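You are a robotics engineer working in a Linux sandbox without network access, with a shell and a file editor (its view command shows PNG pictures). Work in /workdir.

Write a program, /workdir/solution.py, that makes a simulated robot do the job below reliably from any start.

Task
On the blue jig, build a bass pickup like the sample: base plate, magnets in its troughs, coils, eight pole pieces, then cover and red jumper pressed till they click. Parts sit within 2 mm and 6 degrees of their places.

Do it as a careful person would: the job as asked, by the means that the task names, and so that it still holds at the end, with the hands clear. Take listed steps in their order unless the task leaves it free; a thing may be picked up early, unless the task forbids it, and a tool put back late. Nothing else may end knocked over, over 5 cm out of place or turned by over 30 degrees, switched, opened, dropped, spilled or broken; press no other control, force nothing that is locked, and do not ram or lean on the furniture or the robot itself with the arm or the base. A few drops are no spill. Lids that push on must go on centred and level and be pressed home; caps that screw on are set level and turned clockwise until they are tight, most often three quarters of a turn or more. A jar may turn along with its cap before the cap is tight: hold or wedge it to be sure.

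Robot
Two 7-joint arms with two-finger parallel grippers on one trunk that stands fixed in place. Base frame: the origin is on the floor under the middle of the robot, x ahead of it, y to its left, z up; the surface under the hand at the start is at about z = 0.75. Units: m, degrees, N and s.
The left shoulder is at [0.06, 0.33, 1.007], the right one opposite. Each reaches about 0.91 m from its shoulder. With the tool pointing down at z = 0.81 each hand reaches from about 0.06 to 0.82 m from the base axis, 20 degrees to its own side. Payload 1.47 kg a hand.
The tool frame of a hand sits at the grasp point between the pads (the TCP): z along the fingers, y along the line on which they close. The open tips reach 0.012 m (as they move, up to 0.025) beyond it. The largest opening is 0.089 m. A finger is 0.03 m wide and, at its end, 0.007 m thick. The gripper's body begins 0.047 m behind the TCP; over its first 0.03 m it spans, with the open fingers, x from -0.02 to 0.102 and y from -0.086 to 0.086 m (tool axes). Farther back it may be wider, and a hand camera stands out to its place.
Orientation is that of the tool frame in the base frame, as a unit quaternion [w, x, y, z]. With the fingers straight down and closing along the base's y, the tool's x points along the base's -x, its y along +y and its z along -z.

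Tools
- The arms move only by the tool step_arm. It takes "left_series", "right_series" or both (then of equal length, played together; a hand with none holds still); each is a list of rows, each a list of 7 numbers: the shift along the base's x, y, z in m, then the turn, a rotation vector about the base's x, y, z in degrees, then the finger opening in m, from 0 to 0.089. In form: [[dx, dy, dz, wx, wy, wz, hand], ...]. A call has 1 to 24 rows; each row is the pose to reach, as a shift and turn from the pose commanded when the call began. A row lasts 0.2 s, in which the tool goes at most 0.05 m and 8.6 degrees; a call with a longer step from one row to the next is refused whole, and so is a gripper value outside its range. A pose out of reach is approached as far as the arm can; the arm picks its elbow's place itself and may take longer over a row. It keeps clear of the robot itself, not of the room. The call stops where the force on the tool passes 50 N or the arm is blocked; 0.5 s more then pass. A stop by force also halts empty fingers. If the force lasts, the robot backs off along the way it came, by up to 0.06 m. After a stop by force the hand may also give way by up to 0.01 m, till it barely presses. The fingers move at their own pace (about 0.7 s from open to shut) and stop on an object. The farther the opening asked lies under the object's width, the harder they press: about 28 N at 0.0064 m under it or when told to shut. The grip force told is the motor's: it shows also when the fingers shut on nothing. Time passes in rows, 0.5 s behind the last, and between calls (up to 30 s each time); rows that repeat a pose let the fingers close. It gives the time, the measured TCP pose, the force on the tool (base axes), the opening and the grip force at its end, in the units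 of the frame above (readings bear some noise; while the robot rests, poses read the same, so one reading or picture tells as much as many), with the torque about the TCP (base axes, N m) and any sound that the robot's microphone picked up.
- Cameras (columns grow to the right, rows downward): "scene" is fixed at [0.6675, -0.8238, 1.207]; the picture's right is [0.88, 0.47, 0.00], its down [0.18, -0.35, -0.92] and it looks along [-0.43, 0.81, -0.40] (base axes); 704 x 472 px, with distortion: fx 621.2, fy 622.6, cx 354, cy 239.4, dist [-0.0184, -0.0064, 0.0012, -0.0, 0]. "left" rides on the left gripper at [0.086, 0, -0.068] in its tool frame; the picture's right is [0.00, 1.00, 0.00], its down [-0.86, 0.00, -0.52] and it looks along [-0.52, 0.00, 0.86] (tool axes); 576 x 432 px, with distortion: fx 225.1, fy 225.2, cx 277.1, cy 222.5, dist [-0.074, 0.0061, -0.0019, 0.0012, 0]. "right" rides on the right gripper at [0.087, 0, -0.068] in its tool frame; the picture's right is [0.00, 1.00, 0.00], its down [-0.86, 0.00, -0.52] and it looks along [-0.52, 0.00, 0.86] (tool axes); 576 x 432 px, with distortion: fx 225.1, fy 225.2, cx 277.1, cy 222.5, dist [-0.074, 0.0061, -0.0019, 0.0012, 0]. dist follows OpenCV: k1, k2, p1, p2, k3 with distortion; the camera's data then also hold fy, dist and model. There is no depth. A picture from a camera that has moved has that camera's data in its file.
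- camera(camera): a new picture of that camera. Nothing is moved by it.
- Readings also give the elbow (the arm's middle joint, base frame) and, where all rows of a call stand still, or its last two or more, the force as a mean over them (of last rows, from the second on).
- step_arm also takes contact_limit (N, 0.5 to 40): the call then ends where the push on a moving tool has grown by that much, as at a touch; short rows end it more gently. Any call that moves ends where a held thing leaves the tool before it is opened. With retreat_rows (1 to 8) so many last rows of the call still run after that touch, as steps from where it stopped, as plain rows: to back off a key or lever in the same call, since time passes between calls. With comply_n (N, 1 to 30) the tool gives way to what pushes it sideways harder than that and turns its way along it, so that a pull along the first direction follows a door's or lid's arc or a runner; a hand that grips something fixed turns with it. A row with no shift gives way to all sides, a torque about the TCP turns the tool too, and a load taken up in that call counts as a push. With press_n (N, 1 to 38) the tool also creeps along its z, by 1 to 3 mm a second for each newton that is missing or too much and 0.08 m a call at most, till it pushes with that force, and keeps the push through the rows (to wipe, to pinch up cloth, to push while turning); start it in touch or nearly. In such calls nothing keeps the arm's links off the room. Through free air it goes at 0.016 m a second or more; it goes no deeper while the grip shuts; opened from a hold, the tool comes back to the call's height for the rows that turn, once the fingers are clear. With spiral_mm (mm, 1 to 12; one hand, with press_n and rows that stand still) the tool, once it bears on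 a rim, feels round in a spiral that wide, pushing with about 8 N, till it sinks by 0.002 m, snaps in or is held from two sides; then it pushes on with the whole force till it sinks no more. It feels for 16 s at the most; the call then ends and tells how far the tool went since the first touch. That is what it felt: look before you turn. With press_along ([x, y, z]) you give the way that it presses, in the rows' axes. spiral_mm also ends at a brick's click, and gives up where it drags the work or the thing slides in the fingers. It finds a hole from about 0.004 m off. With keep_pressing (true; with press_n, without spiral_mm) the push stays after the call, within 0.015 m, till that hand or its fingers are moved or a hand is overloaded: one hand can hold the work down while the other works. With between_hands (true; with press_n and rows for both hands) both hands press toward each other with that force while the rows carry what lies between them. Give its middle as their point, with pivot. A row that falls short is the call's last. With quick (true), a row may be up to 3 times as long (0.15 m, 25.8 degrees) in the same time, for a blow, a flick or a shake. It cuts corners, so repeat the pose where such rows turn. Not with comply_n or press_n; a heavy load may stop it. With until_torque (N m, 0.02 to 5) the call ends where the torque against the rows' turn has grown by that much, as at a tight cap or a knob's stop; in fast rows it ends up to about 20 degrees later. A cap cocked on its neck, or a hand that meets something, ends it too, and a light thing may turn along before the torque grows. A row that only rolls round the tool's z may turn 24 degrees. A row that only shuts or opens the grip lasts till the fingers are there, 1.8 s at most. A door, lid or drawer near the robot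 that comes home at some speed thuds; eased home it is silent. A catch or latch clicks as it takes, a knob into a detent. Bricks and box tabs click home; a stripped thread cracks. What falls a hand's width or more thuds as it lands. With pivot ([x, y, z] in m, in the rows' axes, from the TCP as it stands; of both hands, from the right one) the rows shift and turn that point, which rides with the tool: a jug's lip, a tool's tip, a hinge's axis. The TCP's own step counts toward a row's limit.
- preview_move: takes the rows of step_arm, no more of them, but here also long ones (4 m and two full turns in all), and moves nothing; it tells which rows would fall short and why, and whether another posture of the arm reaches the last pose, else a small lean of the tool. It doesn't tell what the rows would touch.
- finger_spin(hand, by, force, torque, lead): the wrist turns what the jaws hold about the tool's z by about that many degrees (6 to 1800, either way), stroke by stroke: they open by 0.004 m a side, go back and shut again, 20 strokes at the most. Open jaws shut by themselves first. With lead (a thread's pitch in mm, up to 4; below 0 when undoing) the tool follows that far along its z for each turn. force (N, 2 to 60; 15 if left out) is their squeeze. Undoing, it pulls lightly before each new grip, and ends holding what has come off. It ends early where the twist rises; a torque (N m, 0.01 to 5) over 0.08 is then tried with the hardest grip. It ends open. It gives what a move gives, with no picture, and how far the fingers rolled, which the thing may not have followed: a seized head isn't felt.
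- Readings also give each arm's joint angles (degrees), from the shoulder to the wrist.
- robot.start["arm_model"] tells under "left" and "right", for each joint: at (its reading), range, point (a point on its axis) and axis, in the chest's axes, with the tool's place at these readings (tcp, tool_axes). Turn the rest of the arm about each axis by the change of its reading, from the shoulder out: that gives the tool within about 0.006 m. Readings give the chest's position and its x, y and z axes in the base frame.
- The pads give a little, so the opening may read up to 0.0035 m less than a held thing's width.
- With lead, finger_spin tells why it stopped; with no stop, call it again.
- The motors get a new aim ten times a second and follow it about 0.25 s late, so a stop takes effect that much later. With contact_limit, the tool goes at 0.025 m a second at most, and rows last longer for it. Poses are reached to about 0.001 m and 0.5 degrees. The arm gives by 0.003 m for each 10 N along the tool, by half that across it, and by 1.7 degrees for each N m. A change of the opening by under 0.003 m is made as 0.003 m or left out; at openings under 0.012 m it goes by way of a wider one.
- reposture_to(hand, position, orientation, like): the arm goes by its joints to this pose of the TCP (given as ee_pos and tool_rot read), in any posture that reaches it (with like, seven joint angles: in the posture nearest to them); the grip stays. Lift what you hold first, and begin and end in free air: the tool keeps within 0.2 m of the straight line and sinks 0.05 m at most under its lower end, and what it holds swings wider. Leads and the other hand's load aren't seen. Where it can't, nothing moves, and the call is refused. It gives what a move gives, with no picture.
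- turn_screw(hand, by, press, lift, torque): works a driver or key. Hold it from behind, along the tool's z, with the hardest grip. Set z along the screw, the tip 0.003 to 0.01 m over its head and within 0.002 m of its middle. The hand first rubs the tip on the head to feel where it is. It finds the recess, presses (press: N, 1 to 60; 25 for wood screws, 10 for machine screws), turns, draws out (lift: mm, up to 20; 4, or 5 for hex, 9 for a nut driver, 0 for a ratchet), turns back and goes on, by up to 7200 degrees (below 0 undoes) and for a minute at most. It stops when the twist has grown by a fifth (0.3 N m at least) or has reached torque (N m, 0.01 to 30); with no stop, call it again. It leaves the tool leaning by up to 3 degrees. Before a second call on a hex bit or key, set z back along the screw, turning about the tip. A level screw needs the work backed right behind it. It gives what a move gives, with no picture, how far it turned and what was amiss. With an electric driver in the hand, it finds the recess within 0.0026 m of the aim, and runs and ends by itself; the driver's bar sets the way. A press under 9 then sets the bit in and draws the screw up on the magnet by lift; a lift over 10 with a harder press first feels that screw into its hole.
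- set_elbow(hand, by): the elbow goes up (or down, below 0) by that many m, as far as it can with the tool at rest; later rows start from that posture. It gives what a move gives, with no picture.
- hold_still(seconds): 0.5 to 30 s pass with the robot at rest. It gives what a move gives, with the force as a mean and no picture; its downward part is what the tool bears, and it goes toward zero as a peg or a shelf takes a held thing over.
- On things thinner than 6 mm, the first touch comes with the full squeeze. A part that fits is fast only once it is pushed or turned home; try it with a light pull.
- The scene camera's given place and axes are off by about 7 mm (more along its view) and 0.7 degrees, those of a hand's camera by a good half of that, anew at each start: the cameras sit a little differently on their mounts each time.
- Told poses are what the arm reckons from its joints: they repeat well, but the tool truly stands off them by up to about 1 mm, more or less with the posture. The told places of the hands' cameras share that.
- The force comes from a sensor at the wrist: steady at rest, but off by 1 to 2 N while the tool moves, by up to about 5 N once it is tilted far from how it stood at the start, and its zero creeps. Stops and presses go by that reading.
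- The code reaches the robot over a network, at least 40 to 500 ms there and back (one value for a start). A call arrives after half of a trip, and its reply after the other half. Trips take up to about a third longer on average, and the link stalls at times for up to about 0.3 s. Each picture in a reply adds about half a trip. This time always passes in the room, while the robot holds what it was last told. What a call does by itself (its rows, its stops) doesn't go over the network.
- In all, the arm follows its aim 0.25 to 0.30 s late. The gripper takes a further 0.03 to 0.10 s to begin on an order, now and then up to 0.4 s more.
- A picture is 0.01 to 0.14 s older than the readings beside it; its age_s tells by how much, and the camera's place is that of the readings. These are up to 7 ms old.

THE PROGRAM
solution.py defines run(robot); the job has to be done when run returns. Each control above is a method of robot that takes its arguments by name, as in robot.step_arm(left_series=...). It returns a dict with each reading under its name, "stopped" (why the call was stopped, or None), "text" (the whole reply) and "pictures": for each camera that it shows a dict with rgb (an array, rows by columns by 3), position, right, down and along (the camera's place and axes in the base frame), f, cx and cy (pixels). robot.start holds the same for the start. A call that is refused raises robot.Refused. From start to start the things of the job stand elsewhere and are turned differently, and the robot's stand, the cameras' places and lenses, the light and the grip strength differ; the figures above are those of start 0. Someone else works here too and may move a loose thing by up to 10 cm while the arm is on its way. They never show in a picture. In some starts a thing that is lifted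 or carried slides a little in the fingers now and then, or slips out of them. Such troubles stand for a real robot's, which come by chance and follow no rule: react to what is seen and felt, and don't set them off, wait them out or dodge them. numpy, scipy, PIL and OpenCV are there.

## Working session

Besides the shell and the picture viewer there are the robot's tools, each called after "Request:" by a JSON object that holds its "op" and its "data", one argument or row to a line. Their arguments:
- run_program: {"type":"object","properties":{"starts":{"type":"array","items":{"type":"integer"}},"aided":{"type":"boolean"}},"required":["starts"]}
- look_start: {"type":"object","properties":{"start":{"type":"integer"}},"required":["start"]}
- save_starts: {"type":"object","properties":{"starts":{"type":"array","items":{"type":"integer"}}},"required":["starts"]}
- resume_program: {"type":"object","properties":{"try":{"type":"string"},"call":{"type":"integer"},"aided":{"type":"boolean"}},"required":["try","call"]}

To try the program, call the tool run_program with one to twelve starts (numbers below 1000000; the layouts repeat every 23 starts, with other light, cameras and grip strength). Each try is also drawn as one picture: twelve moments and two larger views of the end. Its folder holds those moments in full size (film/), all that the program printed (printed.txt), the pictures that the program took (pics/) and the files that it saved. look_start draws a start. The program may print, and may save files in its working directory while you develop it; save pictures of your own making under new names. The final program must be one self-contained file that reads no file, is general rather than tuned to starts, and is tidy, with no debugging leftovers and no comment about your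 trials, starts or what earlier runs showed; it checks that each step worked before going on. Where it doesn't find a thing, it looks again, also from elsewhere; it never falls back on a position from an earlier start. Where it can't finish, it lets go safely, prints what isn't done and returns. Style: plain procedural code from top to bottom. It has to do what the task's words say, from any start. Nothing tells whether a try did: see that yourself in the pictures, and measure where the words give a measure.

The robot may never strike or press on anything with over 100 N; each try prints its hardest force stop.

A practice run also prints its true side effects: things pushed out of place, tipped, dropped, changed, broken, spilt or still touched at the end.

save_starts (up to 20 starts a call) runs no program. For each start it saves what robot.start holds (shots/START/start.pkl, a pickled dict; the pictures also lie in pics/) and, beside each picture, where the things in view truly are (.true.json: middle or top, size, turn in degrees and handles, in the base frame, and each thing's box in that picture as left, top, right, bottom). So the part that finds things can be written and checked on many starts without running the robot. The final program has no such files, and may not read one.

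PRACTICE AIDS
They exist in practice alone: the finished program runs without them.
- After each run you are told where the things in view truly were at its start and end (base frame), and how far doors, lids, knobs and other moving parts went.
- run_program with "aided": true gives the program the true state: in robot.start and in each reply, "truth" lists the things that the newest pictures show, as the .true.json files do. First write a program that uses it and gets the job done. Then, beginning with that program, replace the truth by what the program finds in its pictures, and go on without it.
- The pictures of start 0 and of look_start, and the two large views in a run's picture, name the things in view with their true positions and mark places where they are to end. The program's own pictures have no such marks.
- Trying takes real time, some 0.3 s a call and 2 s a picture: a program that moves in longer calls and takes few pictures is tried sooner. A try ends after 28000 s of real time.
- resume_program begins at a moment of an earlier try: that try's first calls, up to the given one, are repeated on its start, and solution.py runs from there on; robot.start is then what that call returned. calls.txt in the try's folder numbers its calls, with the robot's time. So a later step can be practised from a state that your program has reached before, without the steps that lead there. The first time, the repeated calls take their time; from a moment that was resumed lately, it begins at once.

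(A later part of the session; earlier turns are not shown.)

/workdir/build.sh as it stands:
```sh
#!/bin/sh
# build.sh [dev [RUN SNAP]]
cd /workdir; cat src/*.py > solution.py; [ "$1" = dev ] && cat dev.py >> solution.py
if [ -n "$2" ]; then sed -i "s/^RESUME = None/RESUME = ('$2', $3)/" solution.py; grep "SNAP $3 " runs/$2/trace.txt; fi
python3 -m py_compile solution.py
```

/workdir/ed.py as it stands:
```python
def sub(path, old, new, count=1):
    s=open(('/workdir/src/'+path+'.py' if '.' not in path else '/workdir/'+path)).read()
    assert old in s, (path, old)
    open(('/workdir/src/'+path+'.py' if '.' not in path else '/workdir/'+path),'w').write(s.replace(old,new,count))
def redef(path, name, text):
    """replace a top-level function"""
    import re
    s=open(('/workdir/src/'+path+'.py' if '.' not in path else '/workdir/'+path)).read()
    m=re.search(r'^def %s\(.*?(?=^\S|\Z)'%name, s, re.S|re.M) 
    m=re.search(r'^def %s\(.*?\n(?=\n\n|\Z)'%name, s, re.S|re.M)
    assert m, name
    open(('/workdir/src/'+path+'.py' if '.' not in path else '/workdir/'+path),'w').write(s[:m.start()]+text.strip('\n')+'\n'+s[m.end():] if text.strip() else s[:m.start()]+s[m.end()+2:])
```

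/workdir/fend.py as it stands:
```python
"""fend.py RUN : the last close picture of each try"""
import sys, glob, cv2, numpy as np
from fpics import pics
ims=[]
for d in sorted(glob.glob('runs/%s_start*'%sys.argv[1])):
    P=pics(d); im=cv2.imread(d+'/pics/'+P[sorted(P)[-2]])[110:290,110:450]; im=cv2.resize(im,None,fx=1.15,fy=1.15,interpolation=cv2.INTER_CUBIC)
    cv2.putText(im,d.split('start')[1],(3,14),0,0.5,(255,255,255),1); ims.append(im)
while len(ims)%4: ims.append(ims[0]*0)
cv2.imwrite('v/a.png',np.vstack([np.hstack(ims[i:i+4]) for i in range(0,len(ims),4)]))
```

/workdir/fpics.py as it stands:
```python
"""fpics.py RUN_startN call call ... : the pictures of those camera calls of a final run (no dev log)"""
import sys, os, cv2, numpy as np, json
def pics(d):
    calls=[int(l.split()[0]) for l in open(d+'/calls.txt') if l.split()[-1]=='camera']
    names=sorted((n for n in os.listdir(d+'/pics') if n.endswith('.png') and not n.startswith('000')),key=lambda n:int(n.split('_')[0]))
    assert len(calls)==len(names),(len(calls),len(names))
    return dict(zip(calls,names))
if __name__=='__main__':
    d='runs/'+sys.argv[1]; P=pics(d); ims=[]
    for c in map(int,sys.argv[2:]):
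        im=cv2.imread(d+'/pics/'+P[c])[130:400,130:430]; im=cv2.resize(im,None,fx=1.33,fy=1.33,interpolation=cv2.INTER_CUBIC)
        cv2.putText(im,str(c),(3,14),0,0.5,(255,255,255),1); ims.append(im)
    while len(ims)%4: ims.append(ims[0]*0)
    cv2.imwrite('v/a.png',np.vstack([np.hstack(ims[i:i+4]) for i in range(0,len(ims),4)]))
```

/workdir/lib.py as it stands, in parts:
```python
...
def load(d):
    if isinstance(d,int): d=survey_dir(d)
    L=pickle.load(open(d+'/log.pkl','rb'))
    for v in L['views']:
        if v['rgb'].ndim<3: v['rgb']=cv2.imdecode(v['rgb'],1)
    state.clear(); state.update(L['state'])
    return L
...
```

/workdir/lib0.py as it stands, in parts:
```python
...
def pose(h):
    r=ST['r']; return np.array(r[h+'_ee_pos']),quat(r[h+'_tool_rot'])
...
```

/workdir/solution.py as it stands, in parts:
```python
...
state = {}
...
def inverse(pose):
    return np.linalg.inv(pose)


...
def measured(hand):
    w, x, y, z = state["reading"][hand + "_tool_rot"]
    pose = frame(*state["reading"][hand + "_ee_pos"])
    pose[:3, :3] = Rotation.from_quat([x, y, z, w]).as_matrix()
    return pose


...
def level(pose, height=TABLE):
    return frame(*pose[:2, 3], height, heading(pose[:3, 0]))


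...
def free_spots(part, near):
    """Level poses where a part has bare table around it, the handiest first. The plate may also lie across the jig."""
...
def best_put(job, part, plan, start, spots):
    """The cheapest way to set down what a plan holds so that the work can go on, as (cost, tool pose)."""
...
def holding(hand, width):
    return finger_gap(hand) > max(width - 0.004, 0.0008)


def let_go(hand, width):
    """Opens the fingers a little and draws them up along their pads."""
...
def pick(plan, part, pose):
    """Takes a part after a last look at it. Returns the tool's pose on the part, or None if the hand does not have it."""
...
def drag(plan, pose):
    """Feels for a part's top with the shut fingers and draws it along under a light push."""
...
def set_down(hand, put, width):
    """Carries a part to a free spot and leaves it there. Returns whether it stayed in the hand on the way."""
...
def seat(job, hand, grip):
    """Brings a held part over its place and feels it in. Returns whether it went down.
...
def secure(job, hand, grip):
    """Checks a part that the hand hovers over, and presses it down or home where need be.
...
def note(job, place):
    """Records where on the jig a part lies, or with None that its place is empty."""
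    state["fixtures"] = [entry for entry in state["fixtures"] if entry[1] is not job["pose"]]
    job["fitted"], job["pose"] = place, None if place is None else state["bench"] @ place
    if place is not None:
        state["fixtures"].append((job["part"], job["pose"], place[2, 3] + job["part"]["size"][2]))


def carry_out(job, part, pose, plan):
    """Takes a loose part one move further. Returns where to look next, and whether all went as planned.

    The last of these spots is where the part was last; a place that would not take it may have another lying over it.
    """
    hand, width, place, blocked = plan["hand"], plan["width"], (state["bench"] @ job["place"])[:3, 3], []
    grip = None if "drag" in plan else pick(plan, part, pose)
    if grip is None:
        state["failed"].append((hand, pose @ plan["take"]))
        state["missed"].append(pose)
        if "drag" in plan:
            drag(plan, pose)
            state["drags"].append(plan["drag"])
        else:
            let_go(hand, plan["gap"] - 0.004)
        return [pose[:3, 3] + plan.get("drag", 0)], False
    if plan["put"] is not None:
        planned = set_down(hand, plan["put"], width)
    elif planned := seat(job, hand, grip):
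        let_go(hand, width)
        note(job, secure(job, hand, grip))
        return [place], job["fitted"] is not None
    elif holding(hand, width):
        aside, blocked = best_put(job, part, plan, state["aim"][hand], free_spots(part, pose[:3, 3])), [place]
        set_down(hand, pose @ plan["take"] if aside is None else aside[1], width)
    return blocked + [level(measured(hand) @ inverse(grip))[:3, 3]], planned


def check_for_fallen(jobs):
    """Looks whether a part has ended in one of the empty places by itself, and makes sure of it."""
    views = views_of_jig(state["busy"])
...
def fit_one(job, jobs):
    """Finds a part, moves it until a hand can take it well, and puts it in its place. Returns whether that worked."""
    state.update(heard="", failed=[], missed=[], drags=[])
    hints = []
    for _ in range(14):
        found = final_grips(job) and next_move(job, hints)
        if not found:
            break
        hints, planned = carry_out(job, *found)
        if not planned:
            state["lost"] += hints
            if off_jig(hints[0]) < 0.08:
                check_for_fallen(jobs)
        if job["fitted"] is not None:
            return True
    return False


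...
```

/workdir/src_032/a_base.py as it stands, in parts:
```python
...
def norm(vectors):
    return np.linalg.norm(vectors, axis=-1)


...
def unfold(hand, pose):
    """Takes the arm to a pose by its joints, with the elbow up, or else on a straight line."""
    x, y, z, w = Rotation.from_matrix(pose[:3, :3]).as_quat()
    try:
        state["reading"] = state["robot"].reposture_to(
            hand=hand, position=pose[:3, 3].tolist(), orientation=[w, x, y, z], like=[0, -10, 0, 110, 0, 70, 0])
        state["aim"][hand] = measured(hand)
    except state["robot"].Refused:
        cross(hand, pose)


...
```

View /workdir/v/a.png

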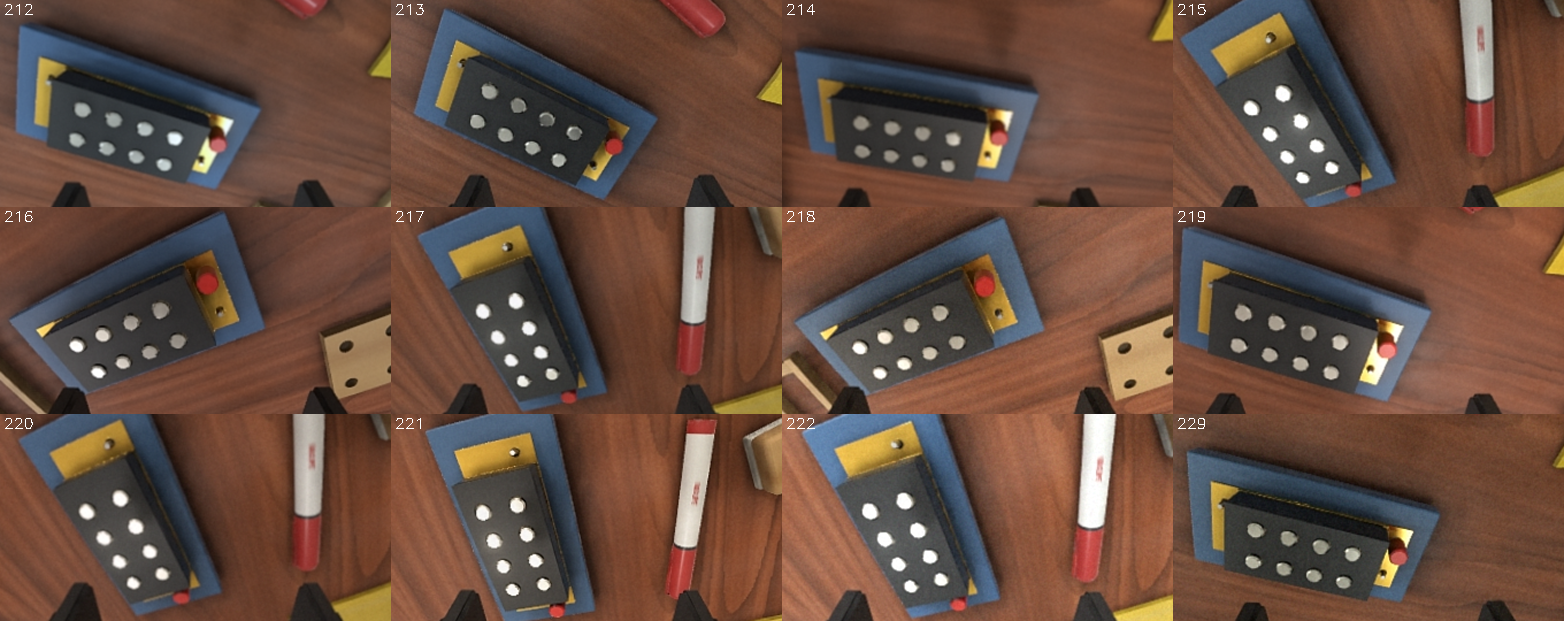

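Request:
{"op": "run_program", "data": {
  "starts": [223,224,225,226,227,228,230,231,232,233,234,236]
}}

```text
start 223: the program ran to its end; ended at 1043 s after 574 calls; force stops 0; side effects: none; picture: runs/035_start223/film.png
truly, at the start (base frame, m): base plate middle [0.764, 0.271, 0.763], turned -29.0 degrees; magnet bar middle [0.733, 0.132, 0.764], turned -148.0 degrees; wound coil middle [0.865, 0.15, 0.756], turned 19.0 degrees; magnet bar middle [0.705, 0.171, 0.764], turned -143.0 degrees; wound coil middle [0.814, 0.235, 0.756], turned -130.0 degrees; pole piece middle [0.652, -0.093, 0.759], turned 130.0 degrees; pole piece middle [0.484, -0.139, 0.759], turned 79.0 degrees; pole piece middle [0.395, -0.037, 0.755], turned -131.0 degrees; pole piece middle [0.499, 0.044, 0.759], turned 59.0 degrees; pole piece middle [0.3, -0.123, 0.759], turned 128.0 degrees; pole piece middle [0.54, 0.056, 0.759], turned 163.0 degrees; pole piece middle [0.622, -0.132, 0.759], turned 69.0 degrees; pole piece middle [0.351, -0.174, 0.759], turned -18.0 degrees; pickup cover middle [0.525, -0.203, 0.759], turned -143.0 degrees; red jumper middle [0.581, 0.047, 0.756], turned -3.0 degrees; pole rack middle [0.421, -0.091, 0.754], turned -130.0 degrees
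truly, at the end (base frame, m): base plate middle [0.615, -0.043, 0.772], turned -135.0 degrees; pole piece middle [0.601, -0.042, 0.782], turned -146.0 degrees; pole piece middle [0.603, -0.071, 0.782], turned -146.0 degrees; pole piece middle [0.615, -0.029, 0.782], turned 11.0 degrees; pole piece middle [0.643, -0.031, 0.782], turned -79.0 degrees; pole piece middle [0.628, -0.015, 0.782], turned -110.0 degrees; pole piece middle [0.63, -0.044, 0.782], turned 34.0 degrees; pole piece middle [0.588, -0.056, 0.782], turned -156.0 degrees; pole piece middle [0.617, -0.058, 0.782], turned 124.0 degrees; pickup cover middle [0.615, -0.043, 0.78], turned -135.0 degrees; red jumper middle [0.584, -0.092, 0.779], turned -88.0 degrees; mounted sample middle [0.403, -0.276, 0.767], turned -135.0 degrees; microfibre cloth middle [0.591, -0.381, 0.753], its own corners [[0.575, -0.206, 0.753], [0.421, -0.389, 0.754], [0.604, -0.546, 0.753], [0.758, -0.364, 0.753]], 100% lying open
The pickup is built.

start 224: the program ran to its end; ended at 1389 s after 685 calls; force stops 0; side effects: none; picture: runs/035_start224/film.png
truly, at the start (base frame, m): base plate middle [0.862, 0.191, 0.763], turned -122.0 degrees; magnet bar middle [0.719, 0.084, 0.764], turned -145.0 degrees; wound coil middle [0.791, 0.278, 0.756], turned -116.0 degrees; magnet bar middle [0.689, 0.122, 0.764], turned -140.0 degrees; wound coil middle [0.808, 0.166, 0.756], turned -102.0 degrees; pole piece middle [0.556, -0.071, 0.759], turned -13.0 degrees; pole piece middle [0.712, -0.268, 0.759], turned -41.0 degrees; pole piece middle [0.619, 0.008, 0.759], turned 81.0 degrees; pole piece middle [0.541, 0.045, 0.759], turned -129.0 degrees; pole piece middle [0.613, 0.088, 0.759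], turned 78.0 degrees; pole piece middle [0.35, -0.173, 0.759], turned -21.0 degrees; pole piece middle [0.336, -0.221, 0.759], turned 33.0 degrees; pole piece middle [0.433, -0.054, 0.759], turned -173.0 degrees; pickup cover middle [0.556, -0.218, 0.759], turned -120.0 degrees; red jumper middle [0.586, -0.017, 0.756], turned 141.0 degrees; pole rack middle [0.445, -0.134, 0.754], turned -135.0 degrees
truly, at the end (base frame, m): base plate middle [0.651, -0.077, 0.772], turned -135.0 degrees; wound coil middle [0.658, -0.084, 0.779], turned -135.0 degrees; wound coil middle [0.643, -0.068, 0.779], turned 45.0 degrees; pole piece middle [0.652, -0.091, 0.782], turned 124.0 degrees; pole piece middle [0.679, -0.064, 0.782], turned 103.0 degrees; pole piece middle [0.663, -0.048, 0.782], turned -146.0 degrees; pole piece middle [0.649, -0.062, 0.782], turned -30.0 degrees; pole piece middle [0.636, -0.075, 0.782], turned -102.0 degrees; pole piece middle [0.665, -0.077, 0.782], turned 123.0 degrees; pole piece middle [0.623, -0.088, 0.782], turned 168.0 degrees; pole piece middle [0.638, -0.104, 0.782], turned -62.0 degrees; pickup cover middle [0.651, -0.077, 0.78], turned -135.0 degrees; red jumper middle [0.62, -0.126, 0.779], turned 170.0 degrees; mounted sample middle [0.438, -0.311, 0.767], turned -135.0 degrees; microfibre cloth middle [0.626, -0.416, 0.753], its own corners [[0.61, -0.242, 0.753], [0.456, -0.424, 0.754], [0.64, -0.582, 0.753], [0.793, -0.399, 0.753]], 100% lying open
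The pickup is built.

start 225: the program ran to its end; ended at 1079 s after 602 calls; force stops 0; side effects: none; picture: runs/035_start225/film.png
truly, at the start (base frame, m): base plate middle [0.636, 0.31, 0.756], turned 112.0 degrees; magnet bar middle [0.601, 0.021, 0.764], turned -105.0 degrees; wound coil middle [0.672, 0.17, 0.756], turned 165.0 degrees; magnet bar middle [0.554, 0.031, 0.764], turned -100.0 degrees; wound coil middle [0.55, 0.144, 0.756], turned 98.0 degrees; pole piece middle [0.795, -0.066, 0.759], turned -172.0 degrees; pole piece middle [0.592, -0.122, 0.759], turned -131.0 degrees; pole piece middle [0.535, -0.119, 0.759], turned -42.0 degrees; pole piece middle [0.745, -0.276, 0.759], turned -17.0 degrees; pole piece middle [0.578, -0.228, 0.759], turned -83.0 degrees; pole piece middle [0.524, -0.487, 0.759], turned -45.0 degrees; pole piece middle [0.497, -0.424, 0.759], turned 3.0 degrees; pole piece middle [0.736, -0.138, 0.759], turned 131.0 degrees; pickup cover middle [0.673, -0.321, 0.759], turned -80.0 degrees; red jumper middle [0.563, -0.46, 0.756], turned -53.0 degrees; parts rest middle [0.611, 0.019, 0.756], turned -102.0 degrees
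truly, at the end (base frame, m): base plate middle [0.665, -0.146, 0.772], turned -90.0 degrees; wound coil middle [0.654, -0.146, 0.779], turned -90.0 degrees; pole piece middle [0.654, -0.174, 0.782], turned 102.0 degrees; pole piece middle [0.675, -0.155, 0.782], turned -127.0 degrees; pole piece middle [0.675, -0.174, 0.782], turned -59.0 degrees; pickup cover middle [0.665, -0.146, 0.78], turned 90.0 degrees; red jumper middle [0.677, -0.203, 0.779], turned -150.0 degrees; pole rack middle [0.56, -0.33, 0.754], turned -90.0 degrees; mounted sample middle [0.68, -0.46, 0.767], turned -90.0 degrees
The pickup is built.

start 226: the program ran to its end; ended at 910 s after 529 calls; force stops 0; side effects: none; picture: runs/035_start226/film.png
truly, at the start (base frame, m): base plate middle [0.506, 0.045, 0.756], turned 46.0 degrees; magnet bar middle [0.712, 0.117, 0.764], turned -135.0 degrees; wound coil middle [0.895, 0.238, 0.756], turned 163.0 degrees; magnet bar middle [0.676, 0.149, 0.764], turned -130.0 degrees; wound coil middle [0.753, 0.247, 0.756], turned -179.0 degrees; pole piece middle [0.56, -0.003, 0.759], turned -149.0 degrees; pole piece middle [0.661, 0.08, 0.759], turned -117.0 degrees; pole piece middle [0.508, -0.026, 0.759], turned 147.0 degrees; pole piece middle [0.596, 0.09, 0.759], turned 109.0 degrees; pole piece middle [0.275, -0.146, 0.759], turned -128.0 degrees; pole piece middle [0.637, -0.215, 0.759], turned 104.0 degrees; pole piece middle [0.707, -0.184, 0.759], turned 44.0 degrees; pole piece middle [0.352, -0.071, 0.759], turned -51.0 degrees; pickup cover middle [0.496, -0.172, 0.759], turned -71.0 degrees; red jumper middle [0.567, -0.146, 0.756], turned 102.0 degrees; mounted sample middle [0.403, -0.276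, 0.767], turned -135.0 degrees
truly, at the end (base frame, m): base plate middle [0.616, -0.042, 0.772], turned -135.0 degrees; wound coil middle [0.624, -0.049, 0.779], turned 45.0 degrees; wound coil middle [0.609, -0.034, 0.779], turned 45.0 degrees; pole piece middle [0.617, -0.056, 0.782], turned -35.0 degrees; pole piece middle [0.602, -0.041, 0.782], turned 101.0 degrees; pole piece middle [0.629, -0.014, 0.782], turned -98.0 degrees; pole piece middle [0.588, -0.055, 0.782], turned -32.0 degrees; pole piece middle [0.604, -0.07, 0.782], turned -11.0 degrees; pole piece middle [0.63, -0.043, 0.782], turned -101.0 degrees; pole piece middle [0.644, -0.029, 0.782], turned -168.0 degrees; pole piece middle [0.615, -0.028, 0.782], turned 68.0 degrees; pickup cover middle [0.616, -0.042, 0.78], turned 45.0 degrees; red jumper middle [0.585, -0.092, 0.779], turned -121.0 degrees; mounted sample middle [0.403, -0.276, 0.767], turned -135.0 degrees; microfibre cloth middle [0.591, -0.381, 0.753], its own corners [[0.575, -0.206, 0.753], [0.421, -0.389, 0.754], [0.604, -0.546, 0.753], [0.758, -0.364, 0.753]], 100% lying open
The pickup is built.

start 227: the program ran to its end; ended at 1102 s after 615 calls; force stops 0; side effects: none; picture: runs/035_start227/film.png
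truly, at the start (base frame, m): base plate middle [0.578, 0.312, 0.756], turned -37.0 degrees; magnet bar middle [0.579, 0.03, 0.764], turned -90.0 degrees; wound coil middle [0.7, 0.286, 0.756], turned -63.0 degrees; magnet bar middle [0.531, 0.027, 0.764], turned -85.0 degrees; wound coil middle [0.637, 0.137, 0.756], turned 153.0 degrees; pole piece middle [0.493, -0.355, 0.759], turned -44.0 degrees; pole piece middle [0.596, -0.224, 0.759], turned -62.0 degrees; pole piece middle [0.756, -0.252, 0.759], turned -109.0 degrees; pole piece middle [0.551, -0.232, 0.759], turned 116.0 degrees; pole piece middle [0.71, -0.326, 0.759], turned 12.0 degrees; pole piece middle [0.57, -0.164, 0.759], turned 66.0 degrees; pole piece middle [0.624, -0.318, 0.759], turned -121.0 degrees; pole piece middle [0.509, -0.223, 0.759], turned 53.0 degrees; pickup cover middle [0.544, -0.086, 0.759], turned 162.0 degrees; red jumper middle [0.721, 0.064, 0.756], turned 3.0 degrees; parts rest middle [0.589, 0.031, 0.756], turned -87.0 degrees
truly, at the end (base frame, m): base plate middle [0.666, -0.145, 0.772], turned -90.0 degrees; pole piece middle [0.655, -0.135, 0.782], turned -133.0 degrees; pole piece middle [0.677, -0.116, 0.782], turned -146.0 degrees; pole piece middle [0.677, -0.154, 0.782], turned 168.0 degrees; pole piece middle [0.655, -0.173, 0.782], turned 31.0 degrees; pole piece middle [0.677, -0.135, 0.782], turned -78.0 degrees; pole piece middle [0.655, -0.154, 0.782], turned -26.0 degrees; pole piece middle [0.677, -0.173, 0.782], turned 146.0 degrees; pole piece middle [0.655, -0.116, 0.782], turned -33.0 degrees; pickup cover middle [0.666, -0.145, 0.78], turned 90.0 degrees; red jumper middle [0.679, -0.201, 0.779], turned 91.0 degrees; pole rack middle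 [0.56, -0.33, 0.754], turned -90.0 degrees; mounted sample middle [0.68, -0.46, 0.767], turned -90.0 degrees
The pickup is built.

start 228: the program ran to its end; ended at 1268 s after 704 calls; force stops 0; side effects: none; picture: runs/035_start228/film.png
truly, at the start (base frame, m): base plate middle [0.7, 0.365, 0.763], turned -127.0 degrees; magnet bar middle [0.656, 0.061, 0.764], turned -90.0 degrees; wound coil middle [0.776, 0.372, 0.756], turned -55.0 degrees; magnet bar middle [0.608, 0.059, 0.764], turned -85.0 degrees; wound coil middle [0.607, 0.237, 0.756], turned -24.0 degrees; pole piece middle [0.792, -0.009, 0.759], turned 41.0 degrees; pole piece middle [0.708, -0.203, 0.759], turned 103.0 degrees; pole piece middle [0.788, -0.059, 0.759], turned 100.0 degrees; pole piece middle [0.59, -0.07, 0.759], turned -75.0 degrees; pole piece middle [0.55, -0.254, 0.759], turned -56.0 degrees; pole piece middle [0.6, -0.418, 0.759], turned 45.0 degrees; pole piece middle [0.598, -0.37, 0.759], turned 122.0 degrees; pole piece middle [0.624, -0.045, 0.759], turned 108.0 degrees; pickup cover middle [0.741, -0.275, 0.759], turned -163.0 degrees; red jumper middle [0.567, -0.182, 0.756], turned 164.0 degrees; pole rack middle [0.61, -0.28, 0.754], turned -90.0 degrees
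truly, at the end (base frame, m): base plate middle [0.715, -0.096, 0.772], turned -90.0 degrees; pole piece middle [0.726, -0.067, 0.782], turned -58.0 degrees; pole piece middle [0.726, -0.086, 0.782], turned 12.0 degrees; pole piece middle [0.704, -0.106, 0.782], turned -34.0 degrees; pole piece middle [0.726, -0.105, 0.782], turned -146.0 degrees; pole piece middle [0.726, -0.125, 0.782], turned -40.0 degrees; pole piece middle [0.704, -0.124, 0.782], turned 11.0 degrees; pickup cover middle [0.715, -0.096, 0.78], turned 90.0 degrees; red jumper middle [0.728, -0.153, 0.779], turned 42.0 degrees; pole rack middle [0.61, -0.28, 0.754], turned -90.0 degrees
The pickup is built.

start 230: the program ran to its end; ended at 962 s after 542 calls; force stops 0; side effects: none; picture: runs/035_start230/film.png
truly, at the start (base frame, m): base plate middle [0.387, 0.413, 0.756], turned 81.0 degrees; magnet bar middle [0.432, 0.135, 0.764], turned -92.0 degrees; wound coil middle [0.527, 0.298, 0.756], turned -78.0 degrees; magnet bar middle [0.384, 0.134, 0.764], turned -87.0 degrees; wound coil middle [0.425, 0.241, 0.756], turned -176.0 degrees; pole piece middle [0.305, -0.096, 0.759], turned 104.0 degrees; pole piece middle [0.361, -0.374, 0.759], turned -117.0 degrees; pole piece middle [0.391, 0.06, 0.759], turned -154.0 degrees; pole piece middle [0.652, -0.154, 0.759], turned -129.0 degrees; pole piece middle [0.39, -0.129, 0.759], turned 106.0 degrees; pole piece middle [0.539, -0.091, 0.759], turned 91.0 degrees; pole piece middle [0.356, 0.063, 0.759], turned -21.0 degrees; pole piece middle [0.543, -0.037, 0.759], turned 125.0 degrees; pickup cover middle [0.46, -0.204, 0.759], turned -112.0 degrees; red jumper middle [0.312, 0.076, 0.756],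 turned 75.0 degrees; parts rest middle [0.442, 0.135, 0.756], turned -89.0 degrees
truly, at the end (base frame, m): base plate middle [0.465, -0.045, 0.772], turned -90.0 degrees; pole piece middle [0.454, -0.036, 0.782], turned -102.0 degrees; pole piece middle [0.454, -0.055, 0.782], turned 101.0 degrees; pole piece middle [0.476, -0.036, 0.782], turned 121.0 degrees; pole piece middle [0.454, -0.017, 0.782], turned 62.0 degrees; pole piece middle [0.476, -0.074, 0.782], turned 9.0 degrees; pole piece middle [0.454, -0.074, 0.782], turned -88.0 degrees; pole piece middle [0.476, -0.055, 0.782], turned -109.0 degrees; pole piece middle [0.476, -0.017, 0.782], turned -56.0 degrees; pickup cover middle [0.465, -0.045, 0.78], turned -90.0 degrees; red jumper middle [0.478, -0.102, 0.779], turned 1.0 degrees; mounted sample middle [0.48, -0.36, 0.767], turned -90.0 degrees; guitar pick middle [0.618, 0.505, 0.752], turned -110.0 degrees; pick tray middle [0.62, 0.47, 0.759], turned -90.0 degrees; guitar pick middle [0.618, 0.471, 0.753], turned -85.0 degrees; pole rack middle [0.36, -0.23, 0.754], turned -90.0 degrees
The pickup is built.

start 231: the program ran to its end; ended at 1207 s after 634 calls; force stops 0; side effects: none; picture: runs/035_start231/film.png
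truly, at the start (base frame, m): base plate middle [0.815, 0.139, 0.768], turned 130.0 degrees; magnet bar middle [0.717, 0.111, 0.764], turned -135.0 degrees; wound coil middle [0.816, 0.161, 0.756], turned -138.0 degrees; magnet bar middle [0.681, 0.143, 0.764], turned -130.0 degrees; wound coil middle [0.74, 0.26, 0.756], turned -17.0 degrees; pole piece middle [0.754, -0.033, 0.759], turned -177.0 degrees; pole piece middle [0.567, -0.194, 0.759], turned 175.0 degrees; pole piece middle [0.62, 0.117, 0.759], turned -68.0 degrees; pole piece middle [0.329, -0.225, 0.759], turned 107.0 degrees; pole piece middle [0.33, -0.095, 0.759], turned 147.0 degrees; pole piece middle [0.638, -0.117, 0.759], turned 21.0 degrees; pole piece middle [0.337, -0.146, 0.759], turned 63.0 degrees; pole piece middle [0.256, -0.167, 0.759], turned 56.0 degrees; pickup cover middle [0.5, -0.164, 0.759], turned -119.0 degrees; red jumper middle [0.509, 0.037, 0.756], turned 55.0 degrees; mounted sample middle [0.403, -0.276, 0.767], turned -135.0 degrees
truly, at the end (base frame, m): base plate middle [0.616, -0.042, 0.772], turned -135.0 degrees; pole piece middle [0.604, -0.069, 0.782], turned -168.0 degrees; pole piece middle [0.63, -0.042, 0.782], turned -79.0 degrees; pole piece middle [0.615, -0.027, 0.782], turned 158.0 degrees; pole piece middle [0.644, -0.028, 0.782], turned -123.0 degrees; pole piece middle [0.628, -0.013, 0.782], turned -100.0 degrees; pole piece middle [0.588, -0.054, 0.782], turned 154.0 degrees; pole piece middle [0.617, -0.056, 0.782], turned 55.0 degrees; pole piece middle [0.602, -0.041, 0.782], turned -79.0 degrees; pickup cover middle [0.616, -0.042, 0.78], turned -135.0 degrees; red jumper middle [0.585, -0.091, 0.779], turned -88.0 degrees; mounted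 sample middle [0.403, -0.276, 0.767], turned -135.0 degrees; microfibre cloth middle [0.591, -0.381, 0.753], its own corners [[0.575, -0.206, 0.753], [0.421, -0.389, 0.754], [0.604, -0.546, 0.753], [0.758, -0.364, 0.753]], 100% lying open
The pickup is built.

start 232: the program ran to its end; ended at 1116 s after 522 calls; force stops 0; side effects: none; picture: runs/035_start232/film.png
truly, at the start (base frame, m): base plate middle [0.549, 0.79, 0.756], turned -81.0 degrees; magnet bar middle [0.479, 0.636, 0.764], turned -92.0 degrees; wound coil middle [0.424, 0.737, 0.756], turned 122.0 degrees; magnet bar middle [0.431, 0.635, 0.764], turned -87.0 degrees; wound coil middle [0.558, 0.894, 0.756], turned 1.0 degrees; pole piece middle [0.586, 0.342, 0.759], turned -61.0 degrees; pole piece middle [0.434, 0.46, 0.759], turned -162.0 degrees; pole piece middle [0.515, 0.57, 0.759], turned -1.0 degrees; pole piece middle [0.449, 0.374, 0.759], turned 114.0 degrees; pole piece middle [0.395, 0.096, 0.759], turned -75.0 degrees; pole piece middle [0.416, 0.562, 0.759], turned -156.0 degrees; pole piece middle [0.514, 0.333, 0.759], turned 39.0 degrees; pole piece middle [0.354, 0.153, 0.759], turned -113.0 degrees; pickup cover middle [0.384, 0.409, 0.759], turned 93.0 degrees; red jumper middle [0.455, 0.569, 0.756], turned 37.0 degrees; mounted sample middle [0.53, 0.14, 0.767], turned -90.0 degrees
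truly, at the end (base frame, m): base plate middle [0.515, 0.454, 0.772], turned -90.0 degrees; pole piece middle [0.504, 0.444, 0.782], turned -145.0 degrees; pole piece middle [0.504, 0.426, 0.782], turned 101.0 degrees; pole piece middle [0.526, 0.483, 0.782], turned -93.0 degrees; pole piece middle [0.526, 0.426, 0.782], turned 28.0 degrees; pole piece middle [0.504, 0.482, 0.782], turned -169.0 degrees; pole piece middle [0.504, 0.464, 0.782], turned 116.0 degrees; pole piece middle [0.526, 0.464, 0.782], turned -57.0 degrees; pole piece middle [0.526, 0.445, 0.782], turned 157.0 degrees; pickup cover middle [0.515, 0.454, 0.78], turned -90.0 degrees; red jumper middle [0.528, 0.397, 0.779], turned -1.0 degrees; parts rest middle [0.489, 0.637, 0.756], turned -89.0 degrees; blue jig middle [0.515, 0.455, 0.762], turned -90.0 degrees; pole rack middle [0.41, 0.27, 0.754], turned -90.0 degrees; marker pen middle [0.635, 0.44, 0.759], turned -99.0 degrees; cross screwdriver middle [0.645, 0.72, 0.765], turned -97.0 degrees
The pickup is built.

start 233: the program ran to its end; ended at 1245 s after 653 calls; force stops 0; side effects: none; picture: runs/035_start233/film.png
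truly, at the start (base frame, m): base plate middle [0.844, 0.2, 0.766], turned 170.0 degrees; magnet bar middle [0.726, 0.115, 0.764], turned -135.0 degrees; wound coil middle [0.612, 0.064, 0.756], turned 177.0 degrees; magnet bar middle [0.69, 0.147, 0.764], turned -130.0 degrees; wound coil middle [0.829, 0.162, 0.756], turned -161.0 degrees; pole piece middle [0.696, 0.039, 0.759], turned 86.0 degrees; pole piece middle [0.631, -0.004, 0.759], turned 131.0 degrees; pole piece middle [0.448, -0.042, 0.759], turned 21.0 degrees; pole piece middle [0.33, -0.245, 0.759], turned 168.0 degrees; pole piece middle [0.588, -0.02, 0.759], turned 76.0 degrees; pole piece middle [0.577, -0.049, 0.759], turned -16.0 degrees; pole piece middle [0.526, -0.062, 0.759], turned -43.0 degrees; pole piece middle [0.691, -0.138, 0.759], turned 0.0 degrees; pickup cover middle [0.542, -0.209, 0.759], turned -110.0 degrees; red jumper middle [0.639, -0.22, 0.756], turned 151.0 degrees; mounted sample middle [0.438, -0.311, 0.767], turned -135.0 degrees
truly, at the end (base frame, m): base plate middle [0.652, -0.078, 0.772], turned -135.0 degrees; wound coil middle [0.66, -0.085, 0.779], turned -135.0 degrees; wound coil middle [0.644, -0.07, 0.779], turned 45.0 degrees; pole piece middle [0.653, -0.092, 0.782], turned 124.0 degrees; pole piece middle [0.68, -0.065, 0.782], turned -124.0 degrees; pole piece middle [0.664, -0.05, 0.782], turned -56.0 degrees; pole piece middle [0.651, -0.063, 0.782], turned -146.0 degrees; pole piece middle [0.667, -0.079, 0.782], turned 125.0 degrees; pole piece middle [0.624, -0.09, 0.782], turned 146.0 degrees; pickup cover middle [0.652, -0.078, 0.78], turned -135.0 degrees; red jumper middle [0.62, -0.127, 0.779], turned -141.0 degrees; mounted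 sample middle [0.438, -0.311, 0.767], turned -135.0 degrees; microfibre cloth middle [0.626, -0.416, 0.753], its own corners [[0.61, -0.242, 0.753], [0.456, -0.424, 0.754], [0.64, -0.582, 0.753], [0.793, -0.399, 0.753]], 100% lying open
The pickup is built.

start 234: the program ran to its end; ended at 1124 s after 626 calls; force stops 0; side effects: none; picture: runs/035_start234/film.png
truly, at the start (base frame, m): base plate middle [0.839, 0.385, 0.764], turned -75.0 degrees; magnet bar middle [0.734, 0.267, 0.764], turned -146.0 degrees; wound coil middle [0.911, 0.255, 0.756], turned 25.0 degrees; magnet bar middle [0.705, 0.305, 0.764], turned -141.0 degrees; wound coil middle [0.835, 0.314, 0.756], turned -141.0 degrees; pole piece middle [0.595, 0.097, 0.759], turned 45.0 degrees; pole piece middle [0.476, -0.06, 0.759], turned -82.0 degrees; pole piece middle [0.603, 0.155, 0.759], turned -128.0 degrees; pole piece middle [0.661, 0.172, 0.759], turned 127.0 degrees; pole piece middle [0.554, 0.16, 0.759], turned 78.0 degrees; pole piece middle [0.554, 0.088, 0.759], turned -91.0 degrees; pole piece middle [0.54, 0.198, 0.759], turned -120.0 degrees; pole piece middle [0.529, 0.0, 0.759], turned 103.0 degrees; pickup cover middle [0.552, -0.073, 0.759], turned -153.0 degrees; red jumper middle [0.516, 0.17, 0.756], turned -56.0 degrees; pole rack middle [0.445, 0.007, 0.754], turned -135.0 degrees
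truly, at the end (base frame, m): base plate middle [0.651, 0.063, 0.772], turned -135.0 degrees; wound coil middle [0.658, 0.054, 0.779], turned -135.0 degrees; pole piece middle [0.652, 0.048, 0.782], turned -134.0 degrees; pole piece middle [0.65, 0.077, 0.782], turned 147.0 degrees; pole piece middle [0.623, 0.05, 0.782], turned 103.0 degrees; pole piece middle [0.665, 0.061, 0.782], turned -12.0 degrees; pole piece middle [0.639, 0.035, 0.782], turned -56.0 degrees; pole piece middle [0.679, 0.075, 0.782], turned 103.0 degrees; pole piece middle [0.636, 0.064, 0.782], turned 169.0 degrees; pole piece middle [0.663, 0.091, 0.782], turned -34.0 degrees; pickup cover middle [0.651, 0.063, 0.78], turned 45.0 degrees; red jumper middle [0.619, 0.013, 0.779], turned 119.0 degrees; mounted sample middle [0.438, -0.17, 0.767], turned -135.0 degrees
The pickup is built.

start 236: the program ran to its end; ended at 1128 s after 633 calls; force stops 0; side effects: none; picture: runs/035_start236/film.png
truly, at the start (base frame, m): base plate middle [0.728, 0.427, 0.767], turned -120.0 degrees; magnet bar middle [0.649, 0.19, 0.764], turned -93.0 degrees; wound coil middle [0.71, 0.411, 0.756], turned -57.0 degrees; magnet bar middle [0.601, 0.19, 0.764], turned -88.0 degrees; wound coil middle [0.579, 0.306, 0.756], turned -65.0 degrees; pole piece middle [0.612, 0.042, 0.759], turned 158.0 degrees; pole piece middle [0.647, -0.342, 0.759], turned -130.0 degrees; pole piece middle [0.569, -0.081, 0.759], turned 29.0 degrees; pole piece middle [0.725, -0.216, 0.759], turned 87.0 degrees; pole piece middle [0.561, -0.301, 0.759], turned 81.0 degrees; pole piece middle [0.564, -0.008, 0.759], turned 70.0 degrees; pole piece middle [0.694, -0.108, 0.759], turned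 -26.0 degrees; pole piece middle [0.685, 0.13, 0.759], turned 7.0 degrees; pickup cover middle [0.751, -0.139, 0.759], turned -93.0 degrees; red jumper middle [0.74, 0.267, 0.756], turned -19.0 degrees; parts rest middle [0.659, 0.19, 0.756], turned -90.0 degrees
truly, at the end (base frame, m): base plate middle [0.716, 0.005, 0.772], turned -90.0 degrees; pole piece middle [0.705, -0.023, 0.782], turned -34.0 degrees; pole piece middle [0.727, 0.034, 0.782], turned 169.0 degrees; pole piece middle [0.705, -0.004, 0.782], turned -169.0 degrees; pole piece middle [0.727, -0.023, 0.782], turned -99.0 degrees; pole piece middle [0.727, -0.004, 0.782], turned -12.0 degrees; pole piece middle [0.705, 0.015, 0.782], turned -56.0 degrees; pole piece middle [0.727, 0.015, 0.782], turned -81.0 degrees; pole piece middle [0.705, 0.034, 0.782], turned -124.0 degrees; pickup cover middle [0.716, 0.005, 0.78], turned -90.0 degrees; red jumper middle [0.729, -0.052, 0.779], turned -14.0 degrees
The pickup is built.
```

```bash
cd /workdir && python3 fend.py 035; cat > fstack.py <<'E'
"""fstack.py RUNS : per try, the last jig view before the coils go on (magnets in troughs) """
import sys, glob, cv2, numpy as np
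from fviews import *
ims=[]
for d in sorted(sum((glob.glob('runs/%s_start*'%r) for r in sys.argv[1:]),[])):
    P=pics(d); cs=sorted(P); J=lambda c: json.load(open(d+'/pics/'+P[c][:-4]+'.json'))
    ends=[np.array(J(c)['position']) for c in cs[-2:]]; best=None
    same=[c for c in cs[28:] if min(np.linalg.norm(np.array(J(c)['position'])-e) for e in ends)<0.004]
    scores=[]
    for c in same:
        im=cv2.imread(d+'/pics/'+P[c])[110:290,110:450].astype(float)+8
        brass=(np.log(im[...,1]/im[...,0])>0.55)&(np.log(im[...,2]/im[...,1])<0.4); scores.append(brass.sum())
    keep=[c for c,s in zip(same,scores) if s>0.5*max(scores)]
    c=keep[-2] if len(keep)>1 else keep[-1]
    im=cv2.resize(cv2.imread(d+'/pics/'+P[c])[110:290,110:450],None,fx=0.78,fy=0.78,interpolation=cv2.INTER_AREA)
    cv2.putText(im,d.split('start')[1],(3,14),0,0.5,(255,255,255),1); ims.append(im)
while len(ims)%6: ims.append(ims[0]*0)
cv2.imwrite('v/b.png',np.vstack([np.hstack(ims[i:i+6]) for i in range(0,len(ims),6)]))
E
python3 fstack.py 034 035
```

```text
(no output)
```

View /workdir/v/a.png

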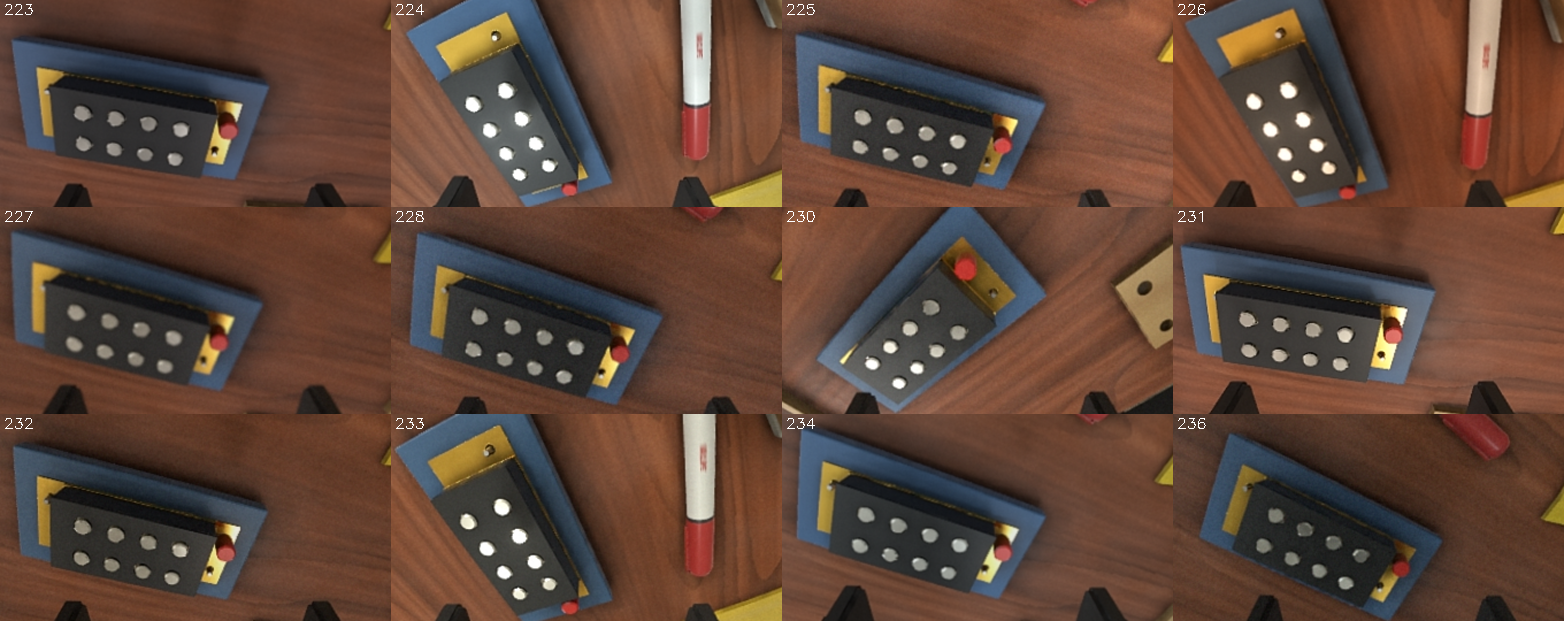

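View /workdir/v/b.png

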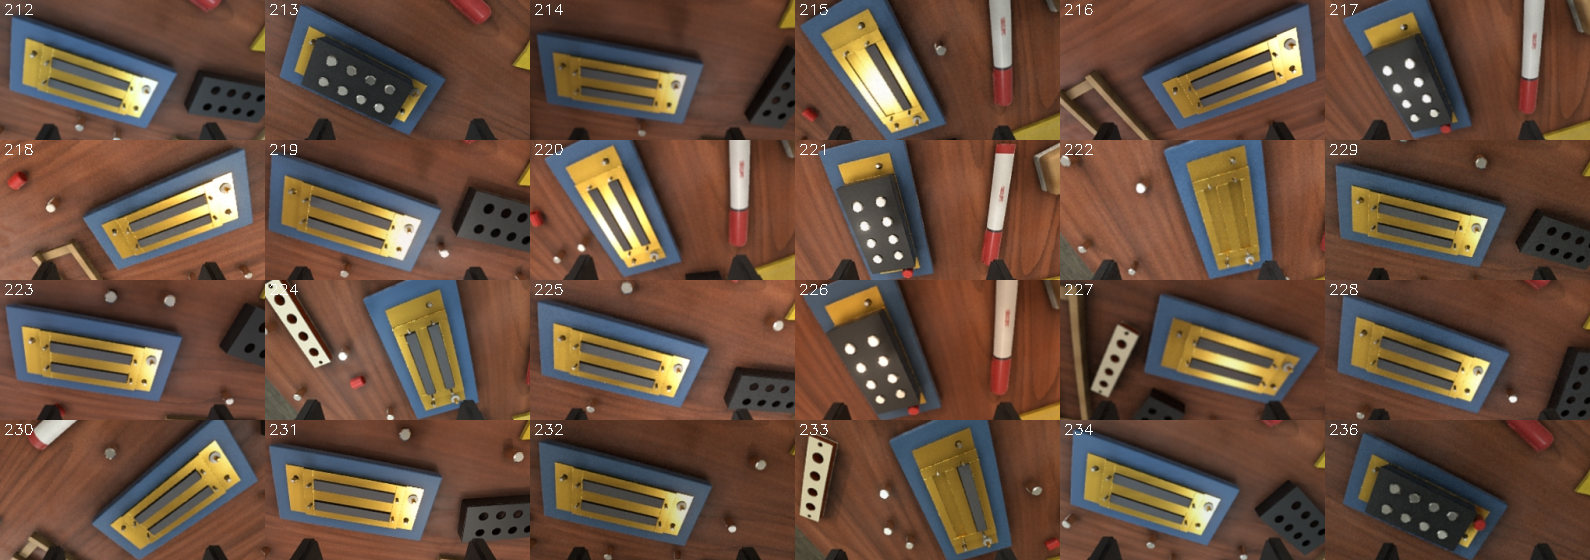

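```bash
cd /workdir && cp -r src src_035 && cat > /tmp/e.py <<'E'
from ed import *
redef('g_act','carry_out','''def carry_out(job, part, pose, plan):
    """Takes a loose part one move further. Returns where to look next, and what was amiss or None.

    The last of these spots is where the part was last; a place that would not take it may have another lying over it.
    """
    hand, width, place = plan["hand"], plan["width"], (state["bench"] @ job["place"])[:3, 3]
    grip = None if "drag" in plan else pick(plan, part, pose)
    if grip is None:
        state["failed"].append((hand, pose @ plan["take"]))
        state["missed"].append(pose)
        if "drag" in plan:
            drag(plan, pose)
            state["drags"].append(plan["drag"])
            return [pose[:3, 3] + plan["drag"]], "had to be drawn free"
        let_go(hand, plan["gap"] - 0.004)
        return [pose[:3, 3]], "was not picked up"
    blocked, amiss = [], "slipped from the hand"
    if plan["put"] is not None:
        if set_down(hand, plan["put"], width):
            amiss = None
    elif seat(job, hand, grip):
        let_go(hand, width)
        note(job, secure(job, hand, grip))
        return [place], "does not sit right" if job["fitted"] is None else None
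    elif holding(hand, width):
        aside = best_put(job, part, plan, state["aim"][hand], free_spots(part, pose[:3, 3]))
        set_down(hand, pose @ plan["take"] if aside is None else aside[1], width)
        blocked, amiss = [place], "would not go in"
    return blocked + [level(measured(hand) @ inverse(grip))[:3, 3]], amiss
''')
sub('g_act','''        hints, planned = carry_out(job, *found)
        if not planned:
''','''        hints, amiss = carry_out(job, *found)
        if amiss:
            print(f"The {job['part']['name']} {amiss}; looking again.")
''')
E
PYTHONPATH=.:$PYTHONPATH python3 /tmp/e.py && ./build.sh && python3 tidy.py && diff keep_034_final.py solution.py; cp solution.py keep_036_final.py
```

```text
unused top: [] dups: []
blank runs 0 longest 145 lines 1647 trailing 0
[]
1485c1485
<     """Takes a loose part one move further. Returns where to look next, and whether all went as planned.
---
>     """Takes a loose part one move further. Returns where to look next, and what was amiss or None.
1489c1489
<     hand, width, place, blocked = plan["hand"], plan["width"], (state["bench"] @ job["place"])[:3, 3], []
---
>     hand, width, place = plan["hand"], plan["width"], (state["bench"] @ job["place"])[:3, 3]
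1497,1499c1497,1500
<         else:
<             let_go(hand, plan["gap"] - 0.004)
<         return [pose[:3, 3] + plan.get("drag", 0)], False
---
>             return [pose[:3, 3] + plan["drag"]], "had to be drawn free"
>         let_go(hand, plan["gap"] - 0.004)
>         return [pose[:3, 3]], "was not picked up"
>     blocked, amiss = [], "slipped from the hand"
1501,1502c1502,1504
<         planned = set_down(hand, plan["put"], width)
<     elif planned := seat(job, hand, grip):
---
>         if set_down(hand, plan["put"], width):
>             amiss = None
>     elif seat(job, hand, grip):
1505c1507
<         return [place], job["fitted"] is not None
---
>         return [place], "does not sit right" if job["fitted"] is None else None
1507c1509
<         aside, blocked = best_put(job, part, plan, state["aim"][hand], free_spots(part, pose[:3, 3])), [place]
---
>         aside = best_put(job, part, plan, state["aim"][hand], free_spots(part, pose[:3, 3]))
1509c1511,1512
<     return blocked + [level(measured(hand) @ inverse(grip))[:3, 3]], planned
---
>         blocked, amiss = [place], "would not go in"
>     return blocked + [level(measured(hand) @ inverse(grip))[:3, 3]], amiss
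1533,1534c1536,1538
<         hints, planned = carry_out(job, *found)
<         if not planned:
---
>         hints, amiss = carry_out(job, *found)
>         if amiss:
>             print(f"The {job['part']['name']} {amiss}; looking again.")
```

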